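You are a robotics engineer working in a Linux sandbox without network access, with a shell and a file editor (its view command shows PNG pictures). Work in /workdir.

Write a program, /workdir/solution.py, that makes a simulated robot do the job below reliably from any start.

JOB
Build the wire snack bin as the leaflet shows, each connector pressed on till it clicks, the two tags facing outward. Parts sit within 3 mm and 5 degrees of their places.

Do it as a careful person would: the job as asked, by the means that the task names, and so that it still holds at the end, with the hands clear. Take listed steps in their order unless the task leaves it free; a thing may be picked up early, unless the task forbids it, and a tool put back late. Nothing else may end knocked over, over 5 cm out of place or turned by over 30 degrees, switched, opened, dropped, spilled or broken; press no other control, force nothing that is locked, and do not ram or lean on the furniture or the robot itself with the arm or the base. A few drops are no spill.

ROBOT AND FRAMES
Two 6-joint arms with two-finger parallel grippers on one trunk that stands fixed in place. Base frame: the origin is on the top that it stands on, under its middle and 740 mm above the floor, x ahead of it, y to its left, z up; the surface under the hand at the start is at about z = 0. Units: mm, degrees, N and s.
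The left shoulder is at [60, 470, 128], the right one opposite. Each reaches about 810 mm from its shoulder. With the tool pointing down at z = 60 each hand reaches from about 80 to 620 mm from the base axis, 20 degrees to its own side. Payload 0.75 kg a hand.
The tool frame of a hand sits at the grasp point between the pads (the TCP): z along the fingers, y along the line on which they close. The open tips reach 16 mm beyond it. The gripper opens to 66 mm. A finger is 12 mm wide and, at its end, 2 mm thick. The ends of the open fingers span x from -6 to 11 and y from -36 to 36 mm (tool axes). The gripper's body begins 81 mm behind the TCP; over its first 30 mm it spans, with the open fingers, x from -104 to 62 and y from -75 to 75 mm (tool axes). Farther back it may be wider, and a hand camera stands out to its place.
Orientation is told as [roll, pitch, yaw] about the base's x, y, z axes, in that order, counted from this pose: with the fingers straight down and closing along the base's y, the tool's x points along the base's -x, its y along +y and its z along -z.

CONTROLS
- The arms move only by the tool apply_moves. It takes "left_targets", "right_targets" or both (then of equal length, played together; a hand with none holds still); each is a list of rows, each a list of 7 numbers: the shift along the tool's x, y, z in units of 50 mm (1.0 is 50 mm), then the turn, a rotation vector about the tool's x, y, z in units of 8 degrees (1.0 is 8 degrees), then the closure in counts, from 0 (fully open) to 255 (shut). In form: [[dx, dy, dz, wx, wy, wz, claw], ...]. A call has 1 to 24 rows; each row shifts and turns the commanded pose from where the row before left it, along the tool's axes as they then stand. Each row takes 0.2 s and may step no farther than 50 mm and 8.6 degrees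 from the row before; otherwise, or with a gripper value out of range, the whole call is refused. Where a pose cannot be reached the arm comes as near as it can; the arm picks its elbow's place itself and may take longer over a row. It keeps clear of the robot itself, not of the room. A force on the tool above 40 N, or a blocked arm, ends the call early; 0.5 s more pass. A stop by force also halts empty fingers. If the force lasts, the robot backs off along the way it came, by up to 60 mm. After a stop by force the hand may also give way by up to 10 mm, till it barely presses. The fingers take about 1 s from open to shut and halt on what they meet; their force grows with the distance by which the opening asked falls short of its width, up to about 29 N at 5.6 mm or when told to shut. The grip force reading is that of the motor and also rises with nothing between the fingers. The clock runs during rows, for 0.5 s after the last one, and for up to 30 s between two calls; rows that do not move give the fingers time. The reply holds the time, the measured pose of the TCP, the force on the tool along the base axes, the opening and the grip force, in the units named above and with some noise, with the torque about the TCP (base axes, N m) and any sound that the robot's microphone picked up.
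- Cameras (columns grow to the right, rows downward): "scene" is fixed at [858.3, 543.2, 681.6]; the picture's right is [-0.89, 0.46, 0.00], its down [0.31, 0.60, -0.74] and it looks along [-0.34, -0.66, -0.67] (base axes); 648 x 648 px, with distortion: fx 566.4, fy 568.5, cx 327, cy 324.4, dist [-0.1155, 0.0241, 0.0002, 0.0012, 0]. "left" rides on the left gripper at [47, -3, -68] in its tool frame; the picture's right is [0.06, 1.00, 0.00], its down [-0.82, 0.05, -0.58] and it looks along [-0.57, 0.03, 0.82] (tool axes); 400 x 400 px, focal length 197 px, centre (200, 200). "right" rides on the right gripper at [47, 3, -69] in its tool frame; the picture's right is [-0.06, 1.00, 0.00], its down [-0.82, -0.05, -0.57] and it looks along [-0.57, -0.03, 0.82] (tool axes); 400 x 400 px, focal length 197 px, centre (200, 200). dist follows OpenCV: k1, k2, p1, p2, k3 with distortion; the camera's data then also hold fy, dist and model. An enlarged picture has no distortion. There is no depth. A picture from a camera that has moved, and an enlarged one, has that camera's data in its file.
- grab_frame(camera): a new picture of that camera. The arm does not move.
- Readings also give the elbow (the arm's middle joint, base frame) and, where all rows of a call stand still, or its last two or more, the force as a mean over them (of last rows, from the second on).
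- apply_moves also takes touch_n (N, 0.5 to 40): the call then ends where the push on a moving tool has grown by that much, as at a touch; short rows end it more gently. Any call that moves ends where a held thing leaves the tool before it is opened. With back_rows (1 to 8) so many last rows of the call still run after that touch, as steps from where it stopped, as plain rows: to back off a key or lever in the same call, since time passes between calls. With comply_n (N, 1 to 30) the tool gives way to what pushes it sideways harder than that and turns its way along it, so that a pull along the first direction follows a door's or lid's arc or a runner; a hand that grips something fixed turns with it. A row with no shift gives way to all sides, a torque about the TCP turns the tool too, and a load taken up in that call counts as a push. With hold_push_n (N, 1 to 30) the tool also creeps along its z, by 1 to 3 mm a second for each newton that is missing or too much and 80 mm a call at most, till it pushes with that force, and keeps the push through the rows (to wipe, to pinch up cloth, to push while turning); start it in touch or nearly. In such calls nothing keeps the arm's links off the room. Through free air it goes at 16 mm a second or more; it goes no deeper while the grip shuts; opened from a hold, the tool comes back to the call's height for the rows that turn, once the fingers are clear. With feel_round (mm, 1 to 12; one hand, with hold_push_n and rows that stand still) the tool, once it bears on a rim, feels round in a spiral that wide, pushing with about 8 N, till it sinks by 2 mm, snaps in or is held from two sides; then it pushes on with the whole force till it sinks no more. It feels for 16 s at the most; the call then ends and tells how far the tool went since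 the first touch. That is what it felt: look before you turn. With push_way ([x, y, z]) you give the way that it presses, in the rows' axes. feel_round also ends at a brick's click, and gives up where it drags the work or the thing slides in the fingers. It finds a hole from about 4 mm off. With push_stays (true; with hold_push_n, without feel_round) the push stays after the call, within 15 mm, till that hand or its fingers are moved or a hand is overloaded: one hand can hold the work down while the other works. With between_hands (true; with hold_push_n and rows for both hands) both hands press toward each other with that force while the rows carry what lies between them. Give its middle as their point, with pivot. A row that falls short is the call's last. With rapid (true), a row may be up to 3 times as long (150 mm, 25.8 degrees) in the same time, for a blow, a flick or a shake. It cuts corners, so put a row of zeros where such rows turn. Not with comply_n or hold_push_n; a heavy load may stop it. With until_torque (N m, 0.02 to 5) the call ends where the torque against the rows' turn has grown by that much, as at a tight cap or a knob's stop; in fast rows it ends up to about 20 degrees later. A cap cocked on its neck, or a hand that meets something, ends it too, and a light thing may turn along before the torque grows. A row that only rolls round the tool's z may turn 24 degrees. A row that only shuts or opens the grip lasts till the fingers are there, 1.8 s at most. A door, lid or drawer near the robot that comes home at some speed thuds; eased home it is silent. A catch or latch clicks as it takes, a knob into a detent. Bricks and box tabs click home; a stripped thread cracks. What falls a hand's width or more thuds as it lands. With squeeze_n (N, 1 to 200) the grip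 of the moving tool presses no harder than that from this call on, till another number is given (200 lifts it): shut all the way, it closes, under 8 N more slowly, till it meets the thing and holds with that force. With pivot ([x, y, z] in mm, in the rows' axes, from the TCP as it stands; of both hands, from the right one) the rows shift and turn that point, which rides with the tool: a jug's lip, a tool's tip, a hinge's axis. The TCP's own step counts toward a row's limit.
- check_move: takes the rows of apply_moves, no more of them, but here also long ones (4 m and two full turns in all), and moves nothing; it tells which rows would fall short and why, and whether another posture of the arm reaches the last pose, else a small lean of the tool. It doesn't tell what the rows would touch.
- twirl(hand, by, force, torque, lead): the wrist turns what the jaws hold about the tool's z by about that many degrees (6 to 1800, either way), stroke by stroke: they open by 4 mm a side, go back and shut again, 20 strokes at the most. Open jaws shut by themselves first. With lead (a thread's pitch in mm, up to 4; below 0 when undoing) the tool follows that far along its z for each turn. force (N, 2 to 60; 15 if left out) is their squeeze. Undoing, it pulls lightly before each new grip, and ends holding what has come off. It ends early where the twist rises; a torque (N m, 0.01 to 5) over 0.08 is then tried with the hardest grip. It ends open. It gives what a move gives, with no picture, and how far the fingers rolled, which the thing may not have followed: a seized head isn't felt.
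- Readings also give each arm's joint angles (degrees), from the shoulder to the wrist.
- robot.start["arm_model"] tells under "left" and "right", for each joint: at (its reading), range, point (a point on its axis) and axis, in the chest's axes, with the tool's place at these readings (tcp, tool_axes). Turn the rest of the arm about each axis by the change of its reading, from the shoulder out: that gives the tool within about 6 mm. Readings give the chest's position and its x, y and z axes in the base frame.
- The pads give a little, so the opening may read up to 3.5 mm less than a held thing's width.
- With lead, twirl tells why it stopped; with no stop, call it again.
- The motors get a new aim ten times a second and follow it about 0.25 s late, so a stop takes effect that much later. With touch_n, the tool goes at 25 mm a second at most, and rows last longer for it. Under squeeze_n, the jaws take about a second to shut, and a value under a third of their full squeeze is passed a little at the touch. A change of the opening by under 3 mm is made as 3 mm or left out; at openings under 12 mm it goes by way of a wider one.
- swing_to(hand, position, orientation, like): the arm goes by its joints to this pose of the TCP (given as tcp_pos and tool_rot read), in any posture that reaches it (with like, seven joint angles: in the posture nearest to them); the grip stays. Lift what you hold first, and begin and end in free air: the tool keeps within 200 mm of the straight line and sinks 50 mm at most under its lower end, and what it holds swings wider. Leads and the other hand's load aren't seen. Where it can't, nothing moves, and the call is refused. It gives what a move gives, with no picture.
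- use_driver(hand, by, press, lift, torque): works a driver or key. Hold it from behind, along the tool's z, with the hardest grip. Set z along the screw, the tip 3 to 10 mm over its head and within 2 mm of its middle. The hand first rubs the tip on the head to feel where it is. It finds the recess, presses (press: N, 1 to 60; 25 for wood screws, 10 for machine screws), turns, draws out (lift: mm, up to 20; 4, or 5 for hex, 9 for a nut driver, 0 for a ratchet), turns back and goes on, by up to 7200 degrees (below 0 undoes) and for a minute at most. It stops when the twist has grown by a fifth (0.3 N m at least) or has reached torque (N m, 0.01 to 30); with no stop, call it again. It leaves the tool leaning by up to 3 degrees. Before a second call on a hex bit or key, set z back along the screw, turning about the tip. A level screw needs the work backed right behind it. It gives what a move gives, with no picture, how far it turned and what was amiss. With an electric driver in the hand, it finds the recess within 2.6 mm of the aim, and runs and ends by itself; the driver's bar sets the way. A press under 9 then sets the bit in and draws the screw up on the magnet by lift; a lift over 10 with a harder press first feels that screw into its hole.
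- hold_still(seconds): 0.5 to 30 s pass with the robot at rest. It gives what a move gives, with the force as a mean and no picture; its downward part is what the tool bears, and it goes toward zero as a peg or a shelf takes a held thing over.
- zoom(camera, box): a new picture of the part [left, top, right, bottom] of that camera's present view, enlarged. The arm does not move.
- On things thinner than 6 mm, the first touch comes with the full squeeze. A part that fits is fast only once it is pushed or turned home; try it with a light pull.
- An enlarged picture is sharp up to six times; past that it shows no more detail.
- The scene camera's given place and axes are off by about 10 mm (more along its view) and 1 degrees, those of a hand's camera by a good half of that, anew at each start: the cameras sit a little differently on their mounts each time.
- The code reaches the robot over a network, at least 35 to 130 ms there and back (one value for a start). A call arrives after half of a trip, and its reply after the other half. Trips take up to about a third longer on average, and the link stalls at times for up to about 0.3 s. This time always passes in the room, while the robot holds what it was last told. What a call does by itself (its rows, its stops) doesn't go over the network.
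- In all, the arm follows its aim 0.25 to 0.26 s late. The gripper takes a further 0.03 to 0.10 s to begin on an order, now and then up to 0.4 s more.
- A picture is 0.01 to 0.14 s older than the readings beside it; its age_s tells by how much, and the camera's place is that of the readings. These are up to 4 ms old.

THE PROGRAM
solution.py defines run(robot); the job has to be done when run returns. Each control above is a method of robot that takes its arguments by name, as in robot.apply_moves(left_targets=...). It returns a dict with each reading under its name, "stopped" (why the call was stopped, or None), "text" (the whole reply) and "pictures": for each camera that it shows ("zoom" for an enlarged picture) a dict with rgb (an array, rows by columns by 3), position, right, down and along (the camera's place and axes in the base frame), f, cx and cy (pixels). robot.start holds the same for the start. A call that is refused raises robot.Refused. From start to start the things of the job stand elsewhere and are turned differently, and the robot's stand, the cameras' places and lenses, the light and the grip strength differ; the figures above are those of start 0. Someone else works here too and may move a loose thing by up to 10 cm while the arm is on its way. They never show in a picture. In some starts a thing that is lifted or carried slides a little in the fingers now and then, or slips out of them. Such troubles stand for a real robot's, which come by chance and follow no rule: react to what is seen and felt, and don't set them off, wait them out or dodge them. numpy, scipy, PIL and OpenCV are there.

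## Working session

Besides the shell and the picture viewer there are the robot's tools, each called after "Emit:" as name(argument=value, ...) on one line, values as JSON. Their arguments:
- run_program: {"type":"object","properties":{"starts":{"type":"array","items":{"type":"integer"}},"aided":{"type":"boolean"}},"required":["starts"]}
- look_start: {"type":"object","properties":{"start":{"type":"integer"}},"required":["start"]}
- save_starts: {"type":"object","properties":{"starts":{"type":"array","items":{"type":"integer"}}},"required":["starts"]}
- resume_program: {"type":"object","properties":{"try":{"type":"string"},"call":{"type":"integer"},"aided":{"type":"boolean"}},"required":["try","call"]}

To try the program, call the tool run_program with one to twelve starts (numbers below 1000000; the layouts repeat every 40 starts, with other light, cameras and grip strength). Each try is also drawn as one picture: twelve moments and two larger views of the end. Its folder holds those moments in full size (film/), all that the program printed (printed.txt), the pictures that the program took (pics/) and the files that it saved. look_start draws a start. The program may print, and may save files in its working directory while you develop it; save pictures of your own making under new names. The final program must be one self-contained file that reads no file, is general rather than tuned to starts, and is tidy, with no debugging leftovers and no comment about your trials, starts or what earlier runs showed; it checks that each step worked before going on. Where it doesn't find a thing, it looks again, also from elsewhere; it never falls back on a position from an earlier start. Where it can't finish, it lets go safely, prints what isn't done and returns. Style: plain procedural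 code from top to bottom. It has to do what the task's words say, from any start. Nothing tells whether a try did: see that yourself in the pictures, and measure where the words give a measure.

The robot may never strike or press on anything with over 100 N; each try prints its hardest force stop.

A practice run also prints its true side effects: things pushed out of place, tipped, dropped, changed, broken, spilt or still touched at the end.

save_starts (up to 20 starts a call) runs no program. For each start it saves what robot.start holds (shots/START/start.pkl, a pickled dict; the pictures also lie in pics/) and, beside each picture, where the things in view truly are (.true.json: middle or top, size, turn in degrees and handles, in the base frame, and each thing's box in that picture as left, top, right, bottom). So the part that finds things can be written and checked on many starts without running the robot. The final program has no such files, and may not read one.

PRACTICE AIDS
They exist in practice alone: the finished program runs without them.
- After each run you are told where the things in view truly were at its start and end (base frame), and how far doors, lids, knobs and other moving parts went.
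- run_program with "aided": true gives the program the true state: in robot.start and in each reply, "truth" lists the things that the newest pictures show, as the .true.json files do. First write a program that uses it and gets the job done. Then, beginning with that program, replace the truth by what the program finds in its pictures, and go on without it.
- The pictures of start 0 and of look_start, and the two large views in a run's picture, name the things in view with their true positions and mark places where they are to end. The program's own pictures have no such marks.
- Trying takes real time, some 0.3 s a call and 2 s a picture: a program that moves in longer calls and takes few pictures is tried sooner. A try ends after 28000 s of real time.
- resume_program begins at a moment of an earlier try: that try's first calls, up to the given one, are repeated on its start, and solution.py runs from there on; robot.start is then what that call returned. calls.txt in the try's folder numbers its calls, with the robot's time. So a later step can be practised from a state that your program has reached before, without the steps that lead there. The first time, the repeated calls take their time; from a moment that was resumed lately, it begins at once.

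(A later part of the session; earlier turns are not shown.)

View /workdir/tmp/a.png

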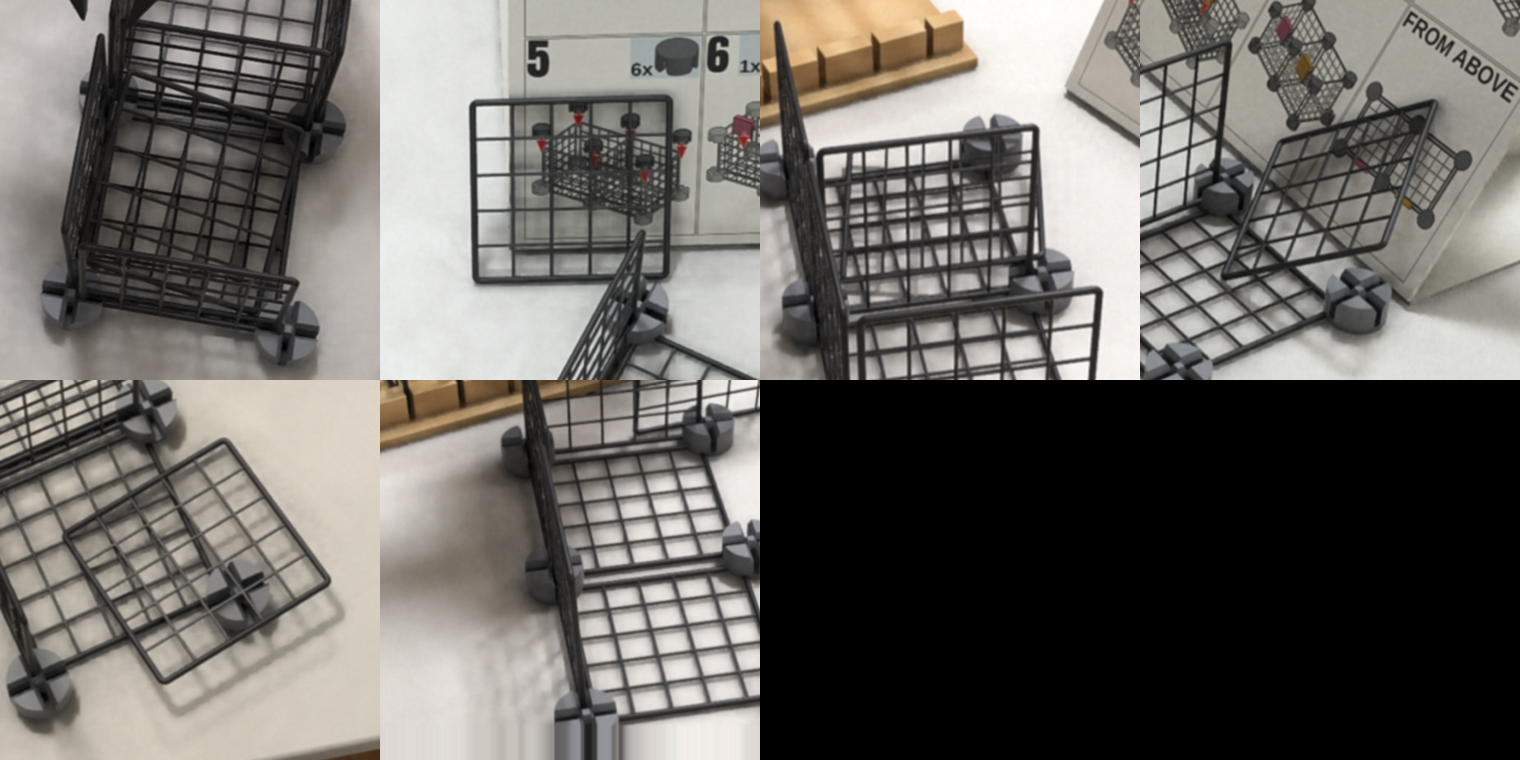

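```bash
cd /workdir && ls && wc src/*.py && cat build.sh && cat exp/e13.py && cat exp/e14.py | head -80
```

```text
build.sh
exp
pics
runs
shots
solution.py
src
src_019
src_024
src_025
src_025b
src_026
src_027
src_028
start0
tmp
   219   1161   8119 src/a_geom.py
   180   1299   9107 src/b_parts.py
   174    955   7448 src/c_arm.py
   357   2595  20151 src/d_see.py
   110    687   5378 src/e_path.py
   277   2021  16059 src/f_find.py
   125    666   6458 src/g_survey.py
   265   2005  15020 src/h_plan.py
   387   2392  19184 src/i_act.py
   209    953   8233 src/j_main.py
  2303  14734 115157 total
#!/bin/bash
# usage: build.sh EXP [RUN CALL]   (with RUN and CALL: embeds that checkpoint for resume_program)
cat src/*.py exp/devlog.py > solution.py
if [ -n "$2" ]; then python3 - "$2" "$3" >> solution.py <<'P'
import sys,base64,zlib,pickle
d=pickle.load(open(f'runs/{sys.argv[1]}/room_{int(sys.argv[2]):04d}.pkl','rb')); d.pop('grasps',None)
print('SAVED = %r'%base64.b64encode(zlib.compress(pickle.dumps(d))).decode())
P
else echo "SAVED = None" >> solution.py; fi
cat exp/$1.py >> solution.py
python3 -c "import ast;ast.parse(open('solution.py').read())"

def run(robot):
    try:
        room = restored(robot) if SAVED else new_room(Logged(robot))
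        if SAVED and room.unrest: take_stock(room)
        work(room)
        finish(room)
        log("END", [(s.kind, s.word) for s in open_seats(room)])
    except Exception:
        log(_tb.format_exc())
    finally:
        save_log()

import sys as _sys
_follow = follow
CHAOS = dict(grid=0.17, connector=0.2, tag=0.25)
def follow(room, arm, path, keep=1.0, rest=1):
    if not hasattr(room, 'dice'):
        room.dice = np.random.default_rng(int(1000 * abs(room.robot.start['left_tcp_pos'][0])) + 1)
    if arm.held is not None and len(path) and _sys._getframe(1).f_code.co_name == 'travel' and room.dice.random() < CHAOS[arm.held.kind]:
        full = np.array([arm.q] + list(path)); w = np.abs(np.diff(full, axis=0)).max(axis=1)
        k = room.dice.choice(len(w), p=w / w.sum())
        _follow(room, arm, list(full[1:k + 1]) + [full[k] + room.dice.random() * (full[k + 1] - full[k])], 0, 1)
        log('CHAOS', arm.held.kind, brief(arm.held.pose))
        set_fingers(room, arm, min(arm.width + 25, 66)); set_fingers(room, arm, 0)
        raise Setback('dropped on purpose')
    return _follow(room, arm, path, keep, rest)

def run(robot):
    try:
        room = restored(robot) if SAVED else new_room(Logged(robot))
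        if SAVED and room.unrest: take_stock(room)
        work(room)
        finish(room)
        log("END", [(s.kind, s.word) for s in open_seats(room)])
    except Exception:
        log(_tb.format_exc())
    finally:
        save_log()
```

```bash
cd /workdir && cat src/j_main.py
```

```text
# ------------------------------------------------------------------ after a setback


def back_away(room, arm):
    """Takes the hand out of whatever it was doing: upward with a load, else along its fingers."""
    if arm.held is not None and arm.width < EMPTY:
        forget(room, arm.held)
        arm.held = None
    if clearance(room, arm, arm.q, bulk(arm)) < 15:
        relax(room, arm)
        if arm.held is not None:
            glide(room, arm, shift(z=LIFT) @ arm.tool)
        else:
            let_go(room, arm, arm.opening or min(arm.width + 14, FULL_OPENING))


def set_aside(room, arm):
    """Lowers what the hand holds onto a free part of the table till it touches, and lets go."""
    thing, load = arm.held, bulk(arm)
    x, y, tilt = every(range(300, 580, 20), range(-460, 470, 20), (5, 25, 45))
    spots = np.c_[x, y, 0 * x]
    tools = tool_pose(spots, bearing(spots - SHOULDER[arm.side]), tilt)
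    tools[:, 2, 3] = LIFT - (carry(tools, load[:, :3])[..., 2] - load[:, 3]).min(axis=1)
    q = joints_for(arm.side, tools)
    space = gaps(solids_of(others(room, thing)), np.c_[carry(tools, arm.grip[:3, 3])[:, :2], 0 * x + 10, 0 * x], 110, False)
    cost = posture_cost(q) + (110 - space) / 15 + np.abs(y) / 400 + room.chance.uniform(0, room.unrest, len(x))
    best = np.argsort(cost)[:min(np.isfinite(cost).sum(), 40)]
    park(room, other_arm(room, arm))
    travel(room, arm, q[best[np.argmin(cost[best] + crowding(clearance(room, arm, q[best], load) / 4))]])
    ease_to(room, arm, shift(z=-LIFT - 15) @ arm.tool, -EZ, step=4, limit=4)
    let_go(room, arm, min(arm.width + 20, FULL_OPENING))
    forget(room, thing)


def find_again(room, thing, enough):
    """Looks for a big thing round its last place; gives how far it has moved."""
    known = thing.pose
    try:
        find_big(room, thing, bearing(known[:3, 0]) + np.arange(-60, 61, 2), known[:3, 3], (130, 130), enough)
    except Setback:
        move_thing(room, thing, known)
        raise
    return sum(apart(known, thing.pose))


def shows(room, views, thing):
    """Whether the views show a loose part where it was."""
    if thing.kind == "tag":
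        return tag_scores(room, views, thing, thing.pose[None])[0] > 0.5
    known = thing.pose
    if thing.base is room.rack:
        locate(room, views, room.rack)
        shown, share = fit(room, views, [thing], [IN_RACK], (3, 2, 1.2))[0]
    else:
        shown, share = locate(room, views, thing, AT_REST[thing.kind])
    log("  there?", thing.kind, shown, share, brief(thing.pose))
    if not fits(thing, shown, share):
        thing.pose = known
    return fits(thing, shown, share)


def is_there(room, thing):
    """What the scene camera does not show gets a second look from close by."""
    middle, half = thing.pose[:3, 3], SPAN[thing.kind]
    return (shows(room, [look(room, "scene", middle, half)], thing)
            or shows(room, views_of(room, go_and_see(room, thing), middle, half), thing))


def park_both(room):
    for arm in sorted(room.arms.values(), key=lambda arm: arm.held is not None):
        park(room, arm)


def look_over(room):
    """Checks the parts on the bin that no connector locks yet, and sets leaning grids upright."""
    locks = [part.pose[:3, 3] for part in room.things if part.clicked]
    parts = [part for part in room.things if part.seat
             and (part.kind == "tag" or all(length(lock - part.pose[:3, 3]) > 90 for lock in locks))]
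    park_both(room)
    check_seated(room, parts, room.arms["left"], 170)
    for part in 3 * parts:
        if part.kind == "grid" and off_seat(room, part, part.seat)[1] > 1.3:
            straighten(room, part)


def take_stock(room):
    """Clears the view, and finds out where everything is now."""
    for arm in sorted(room.arms.values(), key=lambda arm: arm.held is not None):
        back_away(room, arm)
    park_both(room)
    if find_again(room, room.floor, 0.65) > 12:
        room.floor_placed = False
    if any(thing.base is room.rack for thing in room.things):
        find_again(room, room.rack, 0.62)
    find_again(room, things_of(room, "board")[0], 0.2)
    for arm in room.arms.values():
        if arm.held is not None and room.unrest > 2:
            set_aside(room, arm)
    look_over(room)
    for thing in list(room.things):
        if thing.kind in PARTS and thing.seat is None and holder_of(room, thing) is None and not is_there(room, thing):
            forget(room, thing)
    find_parts(room)


# ------------------------------------------------------------------ the job


def place_floor(room):
    """Settles where the bin is built and which side is its front."""
    goal, flip = place_for_floor(room)
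    if sum(apart(goal, room.floor.pose)) > 1:
        slide_floor(room, goal)
        find_again(room, room.floor, 0.65)
    room.floor.pose = room.floor.pose @ flip
    board = things_of(room, "board")[0].pose[:3, 3]
    room.seats = sorted(room.seats, key=lambda seat: (seat.stage, -length(carry(room.floor.pose, seat.place[:3, 3]) - board)))
    room.floor_placed = True


def open_seats(room):
    parts = [part_on(room, seat) for seat in room.seats]
    return [seat for seat, part in zip(room.seats, parts) if part is None or (part.kind == "connector" and not part.clicked)]


def choose_part(room, seat):
    """The part in a hand, else the one that is easiest to pick up; a fallen grid goes before those in the rack."""
    spare = [thing for thing in things_of(room, seat.kind) if thing.word == seat.word and not thing.clicked
             and (thing.seat is None or thing.kind == "connector")]
    for arm in room.arms.values():
        if any(arm.held is thing for thing in spare):
            return arm.held
        if arm.held is not None:
            set_aside(room, arm)
    if not spare:
        raise Setback(f"a {seat.kind} is not to be found")
    return min(spare, key=lambda thing: 10 * (thing.base is room.rack)
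               + best_hold(room, grasps_for(room, seat.kind), [thing.pose], LIFT, [thing])[0])


def fill(room, seat):
    """A connector that will not click after several presses is taken off and set on anew."""
    part = part_on(room, seat)
    if part is None or part.presses >= 3:
        part = part or choose_part(room, seat)
        part.presses = 0
        bring(room, part, seat)
    if seat.kind == "connector":
        part.presses += 1
        press_home(room, part)


def prepare(room):
    room.things, room.margin = [], 45.0
    survey(room)
    checkpoint(room, "surveyed")
    calibrate(room)
    room.margin = 22.0
    find_parts(room)
    room.prepared = True
    checkpoint(room, "calibrated")


def build(room):
    """Fills the open seats in the leaflet's order; one that gives much trouble is put off within its step."""
    if not room.floor_placed:
        place_floor(room)
    while open_seats(room):
        due = [seat for seat in open_seats(room) if seat.stage == open_seats(room)[0].stage]
        seat = due[-1 if room.unrest > 3.5 else 0]
        fill(room, seat)
        room.unrest, room.failed = 0.0, []
        if all(later.stage > seat.stage for later in open_seats(room)):
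            look_over(room)
        checkpoint(room, seat.kind)


def finish(room):
    """Leaves the hands empty and clear."""
    for arm in sorted(room.arms.values(), key=lambda arm: arm.held is not None):
        for _ in range(4):
            try:
                back_away(room, arm)
                if arm.held is not None:
                    set_aside(room, arm)
                park(room, arm)
                break
            except Setback as setback:
                print(f"Setback: {setback}.")
                room.unrest += 1


def work(room):
    """Goes on after each setback, choosing its grasps more freely, till the bin stands or nothing helps."""
    for attempt in range(40):
        try:
            if not room.prepared:
                prepare(room)
            elif attempt:
                take_stock(room)
            return build(room)
        except Setback as setback:
            log("SETBACK", setback)
            print(f"Setback: {setback}.")
            room.unrest += 0.6
            checkpoint(room, "setback")
            if room.unrest > 5.5:
                return
```

```bash
cd /workdir && cat src/f_find.py
```

```text
# ------------------------------------------------------------------ finding the things

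BIG = ("floor", "rack", "board", "leaflet")
TAG_STANCES = ([shift(z=z) @ spin(0, side) for z in (5.5, 14.5) for side in (-90, 90)] + [shift(z=30), shift(z=36)]
               + [shift(z=12) @ spin(0, -90 + lean) for lean in (-16, 16)]
               + [shift(z=22) @ spin(1, side) for side in (-90, 90, 180)])
CONNECTOR_STANCES = np.array([shift(z=10), shift(z=19)]
                             + [shift(z=16.5) @ spin(2, a) @ spin(0, 22) for a in range(0, 360, 45)]
                             + [shift(z=19) @ spin(2, a) @ spin(0, 90) for a in range(0, 180, 15)])
CELLS = np.array([shift(22.4 * x, 0, 22.4 * z) for x in (0, -1, 1) for z in (0, -1, 1)])


def outlooks(room, middle, half):
    """Views of a part of the table: first from the scene camera, then from the hands."""
    yield look(room, "scene", middle, half)
    for arm in sorted(room.arms.values(), key=lambda arm: length(middle - SHOULDER[arm.side])):
        options = viewpoints(room, arm, middle, min(half + 100, 350), min(half + 220, 500))
        for q in options[:2] if arm.held is None else ():
            park(room, other_arm(room, arm))
            travel(room, arm, q, FULL_OPENING)
            yield look(room, arm.side, middle, half)


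def search(room, view, thing, turns, middle, half, heights=(0,), doubt=RESTING):
    """Tries a big thing at its likeliest places in a view and leaves it at the best; gives how well it fits."""
    marks = marks_of(room, thing)
    if len(marks) > 300:
        marks = marks[(marks[:, RADIUS] != 1) & ((marks[:, RADIUS] == 0) | (marks[:, 2] > 70) | (marks[:, 2] < 3))]
    stances = [shift(z=z) @ spin(2, turned) for turned in turns for z in heights]
    tried = []
    taken = solids_of([other for other in others(room, thing) if other.base is None and other.kind in BIG])
    for rank, T in enumerate(sweep(view, marks[::1 + len(marks) // 200], stances, middle, half, 2.5, 5)):
        move_thing(room, thing, T)
        shown, share = fit(room, [view], [thing], [doubt], (5, 3, 1.5))[0]
        has_room = gaps(taken, np.r_[T[:2, 3], 10, 0], table=False) > 8
        tried.append((has_room * shown * share ** 2 * (1 - 0.04 * rank), share * min(shown / 40, 1), thing.pose))
    log("search", thing.kind, view.camera, [(round(n), s, brief(T)[[0, 1, 2, 5]]) for n, s, T in tried[:3]])
    _, share, T = max(tried, key=lambda each: each[0])
    move_thing(room, thing, T)
    return share


def find_big(room, thing, turns, middle, half, enough, **how):
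    for view in outlooks(room, middle, max(half) + 60):
        if search(room, view, thing, turns, middle, half, **how) > enough:
            return view
    raise Setback(f"the {thing.kind} is not to be seen")


def first_free(room, thing, shifts):
    """The thing's pose after the first of the shifts that leaves it sunk neither into the table nor into a board."""
    poses = pose(p=shifts) @ thing.pose
    supports = solids_of(things_of(room, "board") + things_of(room, "rack") + [room.floor])
    supports = [column[supports[0][:, 2, 3] < BOARD_TOP + 4] for column in supports]
    return poses[np.argmax(gaps(supports, moved_balls(poses, thing.shape.balls)).min(axis=1) > -0.7)]


def lower_onto(room, thing, eye):
    """One picture leaves the distance open: the thing goes along the line of sight till it rests on something."""
    sight = thing.pose[:3, 3] - eye
    thing.pose = first_free(room, thing, np.outer(np.arange(2, 45, 0.5) - thing.pose[2, 3], sight / sight[2]))


def fit_connector(room, views, connector, doubt):
    """Fits first its rims, then which end has the slots and how they are turned. The end that faces the last
    camera looks the same if it slants the other way, so that is tried too, and so is standing level."""
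    first, eye, tried = connector.pose, views[-1].pose[:3, 3], []
    end = min(carry(first, [10 * EZ, -10 * EZ]), key=lambda point: length(point - eye))
    mirrored = pose(turn(math.pi * unit(end - eye)), end) @ pose(p=-end) @ first
    for connector.pose in (first, mirrored, pose(p=end - 10 * EZ)):
        for view in views:
            view.pose = view.taken_at
        lower_onto(room, connector, eye)
        align(room, views[:-1], connector)
        fit(room, views, [connector], [(*doubt, 0.1)], (6, 3, 1.5))
        for T in connector.pose @ spin(0, (0, 180)):
            connector.pose = best_pose(room, views, connector, T @ spin(2, np.arange(-45, 45, 2.0)))
            shown, share = fit(room, views, [connector], [(*doubt, 3)], (1.5, 1))[0]
            tried.append((shown * (share - 0.7) + 3 * connector.pose[2, 2], shown, share, connector.pose))
    log("   flips", [t[:3] for t in tried])
    _, shown, share, connector.pose = max(tried, key=lambda each: each[0])
    return shown, share


def find_connectors(room, view, middle, half):
    """Adds the loose connectors that a view shows and that are not known yet: round grey things, once the picture
    is rid of wires and slots."""
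    width = int(6 * project(view, middle)[1]) | 1
    kernel = cv2.getStructuringElement(cv2.MORPH_ELLIPSE, (width, width))
    rgb = cv2.morphologyEx(view.rgb, cv2.MORPH_CLOSE, kernel)
    plain = SimpleNamespace(**{**vars(view), "logs": np.log(rgb + 12), "maps": {}})
    shade = (rgb / view.white).mean(axis=2)
    grey = (shade > 0.1) & (shade < 0.95) & (np.ptp(rgb / view.white, axis=2) < 0.3 * shade)
    marks = SHAPES["connector"].marks
    rims = marks[(marks[:, FACE_A] != marks[:, FACE_B]).any(axis=1)]
    for T in sweep(plain, rims, CONNECTOR_STANCES, middle, (half, half), 1.6, 30, cv2.erode(grey.astype(np.uint8), kernel, iterations=3)):
        known = solids_of(others(room, *things_of(room, "board"), *things_of(room, "rack"), *things_of(room, "tag")))
        if missing(room, "connector") and gaps(known, np.r_[T[:2, 3], 10, 0], table=False) > 8:
            connector = new_thing("connector", T)
            rim = fit(room, [plain], [connector], [(5, 5, 3, 5, 5, 0.1)], (5, 3, 1.5))[0][1]
            if rim > 0.35:
                connector.pose = T
                shown, share = fit_connector(room, [view], connector, (5, 5, 3, 5, 5))
                lower_onto(room, connector, view.pose[:3, 3])
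                log("connector?", rim, shown, share, brief(connector.pose))
                if shown > 30 and share > 0.68:
                    room.things.append(connector)


def stray_wires(room, view, scale, grid):
    """The view's maps of dark lines, without the wires of other things, the leaflet, the robot and what is
    beyond the table."""
    pixels = np.stack(np.meshgrid(*[np.linspace(0, view.size - 1, 80)] * 2), axis=-1)
    rays = rays_through(view, pixels).reshape(-1, 3)
    free = np.isinf(free_sight(view.pose[:3, 3], rays, solids_of(things_of(room, "leaflet")), view.robot)).reshape(80, 80)
    free &= (np.abs(spot_at(view, pixels, 0) - WORK_MIDDLE)[..., :2] < WORK_HALF + 40).all(axis=-1)
    known = wire_picture(view, np.vstack([moved_wires(thing.pose, thing.shape.wires) for thing in others(room, grid)]))
    known = cv2.dilate(known, np.ones((int(5 * scale) | 1,) * 2, np.uint8)) > 0
    free = cv2.resize(free.astype(np.float32), (view.size, view.size)) > 0.99
    return line_maps(view, True, scale).astype(np.float32) * (free & ~known)


def grid_guesses(room, view, grid, pixel):
    """The likeliest ways in which a fallen grid lies or leans whose middle the view shows near that pixel."""
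    marks, guesses = grid.shape.marks[1::3], []
    R = np.vstack([Rotation.from_quat(room.chance.normal(size=(7000, 4))).as_matrix(),
                   about(2, np.arange(0, 90, 2)) @ about(0, 90)])
    poses = pose(R, spot_at(view, pixel, 8 + 56 * (np.abs(R[:, 2, 0]) + np.abs(R[:, 2, 2]))))
    scale = project(view, spot_at(view, pixel, 40))[1]
    maps = np.pad(stray_wires(room, view, scale, grid), ((0, 0), (150, 150), (150, 150)))
    ways, rows, columns = map_cells(view, carry(poses, marks[:, AT]), marks[:, ALONG] @ np.swapaxes(R, 1, 2))
    cells = np.ravel_multi_index((ways, rows + 150, columns + 150), maps.shape)
    slides = np.round(scale * np.stack(every(*[np.arange(-20, 21, 2.5)] * 2), axis=1)).astype(int)
    scores = np.array([maps.take(cells + right + down * maps.shape[2]).sum(axis=1) for right, down in slides])
    poses[:, :3, 3] = spot_at(view, pixel + slides[scores.argmax(axis=0)], poses[:, 2, 3])
    scores = scores.max(axis=0)
    for _ in range(6):
        guesses.append(poses[np.argmax(scores)])
        scores[np.min([apart(T, poses)[1] for T in guesses[-1] @ grid.shape.alike], axis=0) < 12] = -np.inf
    return guesses


def place_grid(room, views, grid, guesses):
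    """Fits a fallen grid from each of the guesses; the views after the first tell how far away it is."""
    tried, eye = [], views[0].pose[:3, 3]
    for grid.pose in guesses:
        for view in views:
            view.pose = view.taken_at
        for _ in range(2):
            fit(room, views[:1], [grid], [(12, 12, 12, 6, 6, 6)], (4, 2))
            grid.pose = best_pose(room, views[:1], grid, grid.pose @ CELLS)
        if len(views) > 1:
            sight = np.outer(np.arange(-60, 61, 2), unit(grid.pose[:3, 3] - eye))
            slides = sight[:, None] + np.outer((-5, -2.5, 0, 2.5, 5), unit(np.cross(sight[0], grid.pose[:3, 3] - views[1].pose[:3, 3])))
            grid.pose = best_pose(room, views[1:], grid, pose(p=slides.reshape(-1, 3)) @ grid.pose)
            align(room, views, grid)
        shown, share = fit(room, views, [grid], [LOOSE], (4, 2, 1.2))[0]
        sunk = max(-moved_balls(grid.pose, grid.shape.balls)[:, 2].min() - 10, 0)
        tried.append((shown * (share - 0.6) - sunk, shown, share, grid.pose))
    log("grid?", [(*t[:3], brief(t[3])) for t in sorted(tried, key=lambda t: -t[0])[:3]])
    _, shown, share, grid.pose = max(tried, key=lambda each: each[0])
    return shown > 60 and share > 0.75


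def find_grid(room, view):
    """Adds a grid that has slipped into the rack or onto a seat, or one that lies where the view shows unknown wires."""
    grid = new_thing("grid", np.eye(4))
    places = [(slot, room.rack, None) for slot in room.rack.pose @ RACK_SLOTS]
    places += [(room.floor.pose @ seat.place, room.floor, seat) for seat in room.seats if seat.kind == "grid"]
    for grid.pose, base, seat in places:
        if min(apart(grid.pose, each.pose)[0] for each in things_of(room, "grid")) > 20:
            shown, share = fit(room, [view], [grid], [IN_RACK], (3, 1.5))[0]
            if shown > 25 and share > 0.8:
                grid.base, grid.seat = base, seat
                return room.things.append(grid)
    scale = project(view, spot_at(view, view.centre, 0))[1]
    stray = stray_wires(room, view, scale, grid).max(axis=0) > 0.15
    wiry = cv2.GaussianBlur(stray.astype(np.float32), (0, 0), 25 * scale)
    for _ in range(2):
        _, most, _, pixel = cv2.minMaxLoc(wiry)
        cv2.circle(wiry, pixel, int(60 * scale), 0, -1)
        log("wiry", most, spot_at(view, np.array(pixel), 30))
        if most > 0.04:
            spot = spot_at(view, np.array(pixel), 30)
            close = look(room, view.camera, spot, 130)
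            if place_grid(room, [close], grid, grid_guesses(room, close, grid, project(close, spot)[0])):
                return room.things.append(grid)


def body_and_ink(view, word, scale):
    """Where a picture shows the tag, and how much like lettering it looks there."""
    if (word, "ink") not in view.maps:
        coloured, kernel = (tint(view, word) > 0.5).astype(np.uint8), np.ones((int(3.5 * scale) | 1,) * 2, np.uint8)
        body = cv2.morphologyEx(coloured, cv2.MORPH_CLOSE, kernel, iterations=3)
        shade = view.logs.mean(axis=2)
        strokes = cv2.morphologyEx(shade, cv2.MORPH_CLOSE, kernel) - cv2.morphologyEx(shade, cv2.MORPH_OPEN, kernel)
        ink = cv2.blur(np.clip((strokes - 0.06) / 0.1, 0, 1) * cv2.erode(body, kernel), kernel.shape)
        view.maps[word, "ink"] = body, ink
    return view.maps[word, "ink"]


def tag_scores(room, views, tag, poses):
    """How well the tag's outline and lettering, at each of the poses, agree with the views."""
    boxes = tag.shape.solids + [LETTERING]
    solids = [(poses[:, None] @ np.array([box.pose for box in boxes])).reshape(-1, 4, 4),
              np.tile([box.half for box in boxes], (len(poses), 1)), np.zeros(4 * len(poses), bool)]
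    total = np.zeros(len(poses))
    for view in views:
        middle, scale = project(view, np.median(poses[:, :3, 3], axis=0))
        pixels = middle + scale * np.stack(np.meshgrid(*[np.linspace(-39, 39, 32)] * 2), axis=-1)
        body, ink = body_and_ink(view, tag.word, scale)
        body, ink = sample(body, pixels).ravel() > 0, sample(ink, pixels).ravel()
        eye, rays = view.pose[:3, 3], rays_through(view, pixels.reshape(-1, 2))
        free = np.where(body, np.inf, free_sight(eye, rays, solids_of(others(room, tag), opaque_only=True), view.robot))
        own = depths(solids, eye, rays).reshape(len(poses), 4, -1)
        hit = own[:, :3].min(axis=1) < free
        letters = hit & body & (own[:, 3] < own[:, :3].min(axis=1))
        total += ((hit & body).sum(1) + 1 + letters @ (2 * ink - 0.8)) / ((hit | body).sum(1) + 1)
    return total / len(views)


def patches(view, word):
    """Pixels in the middle of the patches that have the tag's colour and about its size, largest first."""
    _, _, stats, _ = cv2.connectedComponentsWithStats((tint(view, word) > 0.5).astype(np.uint8))
    middles = stats[1:, :2] + stats[1:, 2:4] / 2
    spots = spot_at(view, middles, 20)
    areas = stats[1:, 4] / project(view, spots)[1] ** 2
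    fitting = (areas > 200) & (areas < 3200) & (np.abs(spots - WORK_MIDDLE)[:, :2] < WORK_HALF + 40).all(axis=1)
    return middles[fitting][np.argsort(-areas[fitting])]


def match_views(room, views, thing):
    """Brings the views into line with each other on a big thing, if they show it well."""
    known = thing.pose
    shown, share = locate(room, views, thing, (6, 6, 6, 0.5, 0.5, 1.5))
    log("  match", thing.kind, shown, share, thing.pose[:3, 3] - known[:3, 3])
    if shown > 25 and share > 0.45:
        for view in views:
            view.taken_at = view.pose
    else:
        move_thing(room, thing, known)


def place_tag(room, views, tag, pixel):
    """Works out how the tag hangs, stands or lies whose middle the first view shows at that pixel."""
    board = things_of(room, "board")[0]
    hooks = HOOKS[length(carry(board.pose, HOOKS[:, :3, 3]) - spot_at(views[0], pixel, 40)) < 30]
    if len(hooks):
        match_views(room, views, board)
    poses = (spin(2, np.arange(0, 360, 12.0))[:, None] @ np.array(TAG_STANCES)).reshape(-1, 4, 4)
    poses[:, :3, 3] = spot_at(views[0], pixel, poses[:, 2, 3])
    starts, scores = [(board.pose @ hook, IN_RACK) for hook in hooks], tag_scores(room, views, tag, poses)
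    for _ in range(7):
        starts.append((poses[np.argmax(scores)], LOOSE))
        scores[apart(starts[-1][0], poses)[1] < 30] = -1
    tried = []
    for tag.pose, doubt in starts:
        for view in views:
            view.pose = view.taken_at
        fit(room, views, [tag], [doubt], (6, 3, 1.5) if doubt is LOOSE else (3, 1.5))
        if len(views) == 1 and doubt is LOOSE:
            lower_onto(room, tag, views[0].pose[:3, 3])
        tried.append((tag_scores(room, views, tag, tag.pose[None])[0] + 0.05 * (doubt is IN_RACK), tag.pose))
    log("tag?", tag.word, [(s, brief(T)) for s, T in sorted(tried, key=lambda pair: -pair[0])[:3]])
    score, tag.pose = max(tried, key=lambda pair: pair[0])
    return score


def find_tag(room, view, word):
    """Adds the tag, if it is not known and the view shows it."""
    for pixel in patches(view, word)[:3] if all(thing.word != word for thing in room.things) else ():
        spot, tag = spot_at(view, pixel, 20), new_thing("tag", np.eye(4), word)
        close = look(room, view.camera, spot, 60)
        if place_tag(room, [close], tag, project(close, spot)[0]) > 0.66:
            room.things.append(tag)
            return
```

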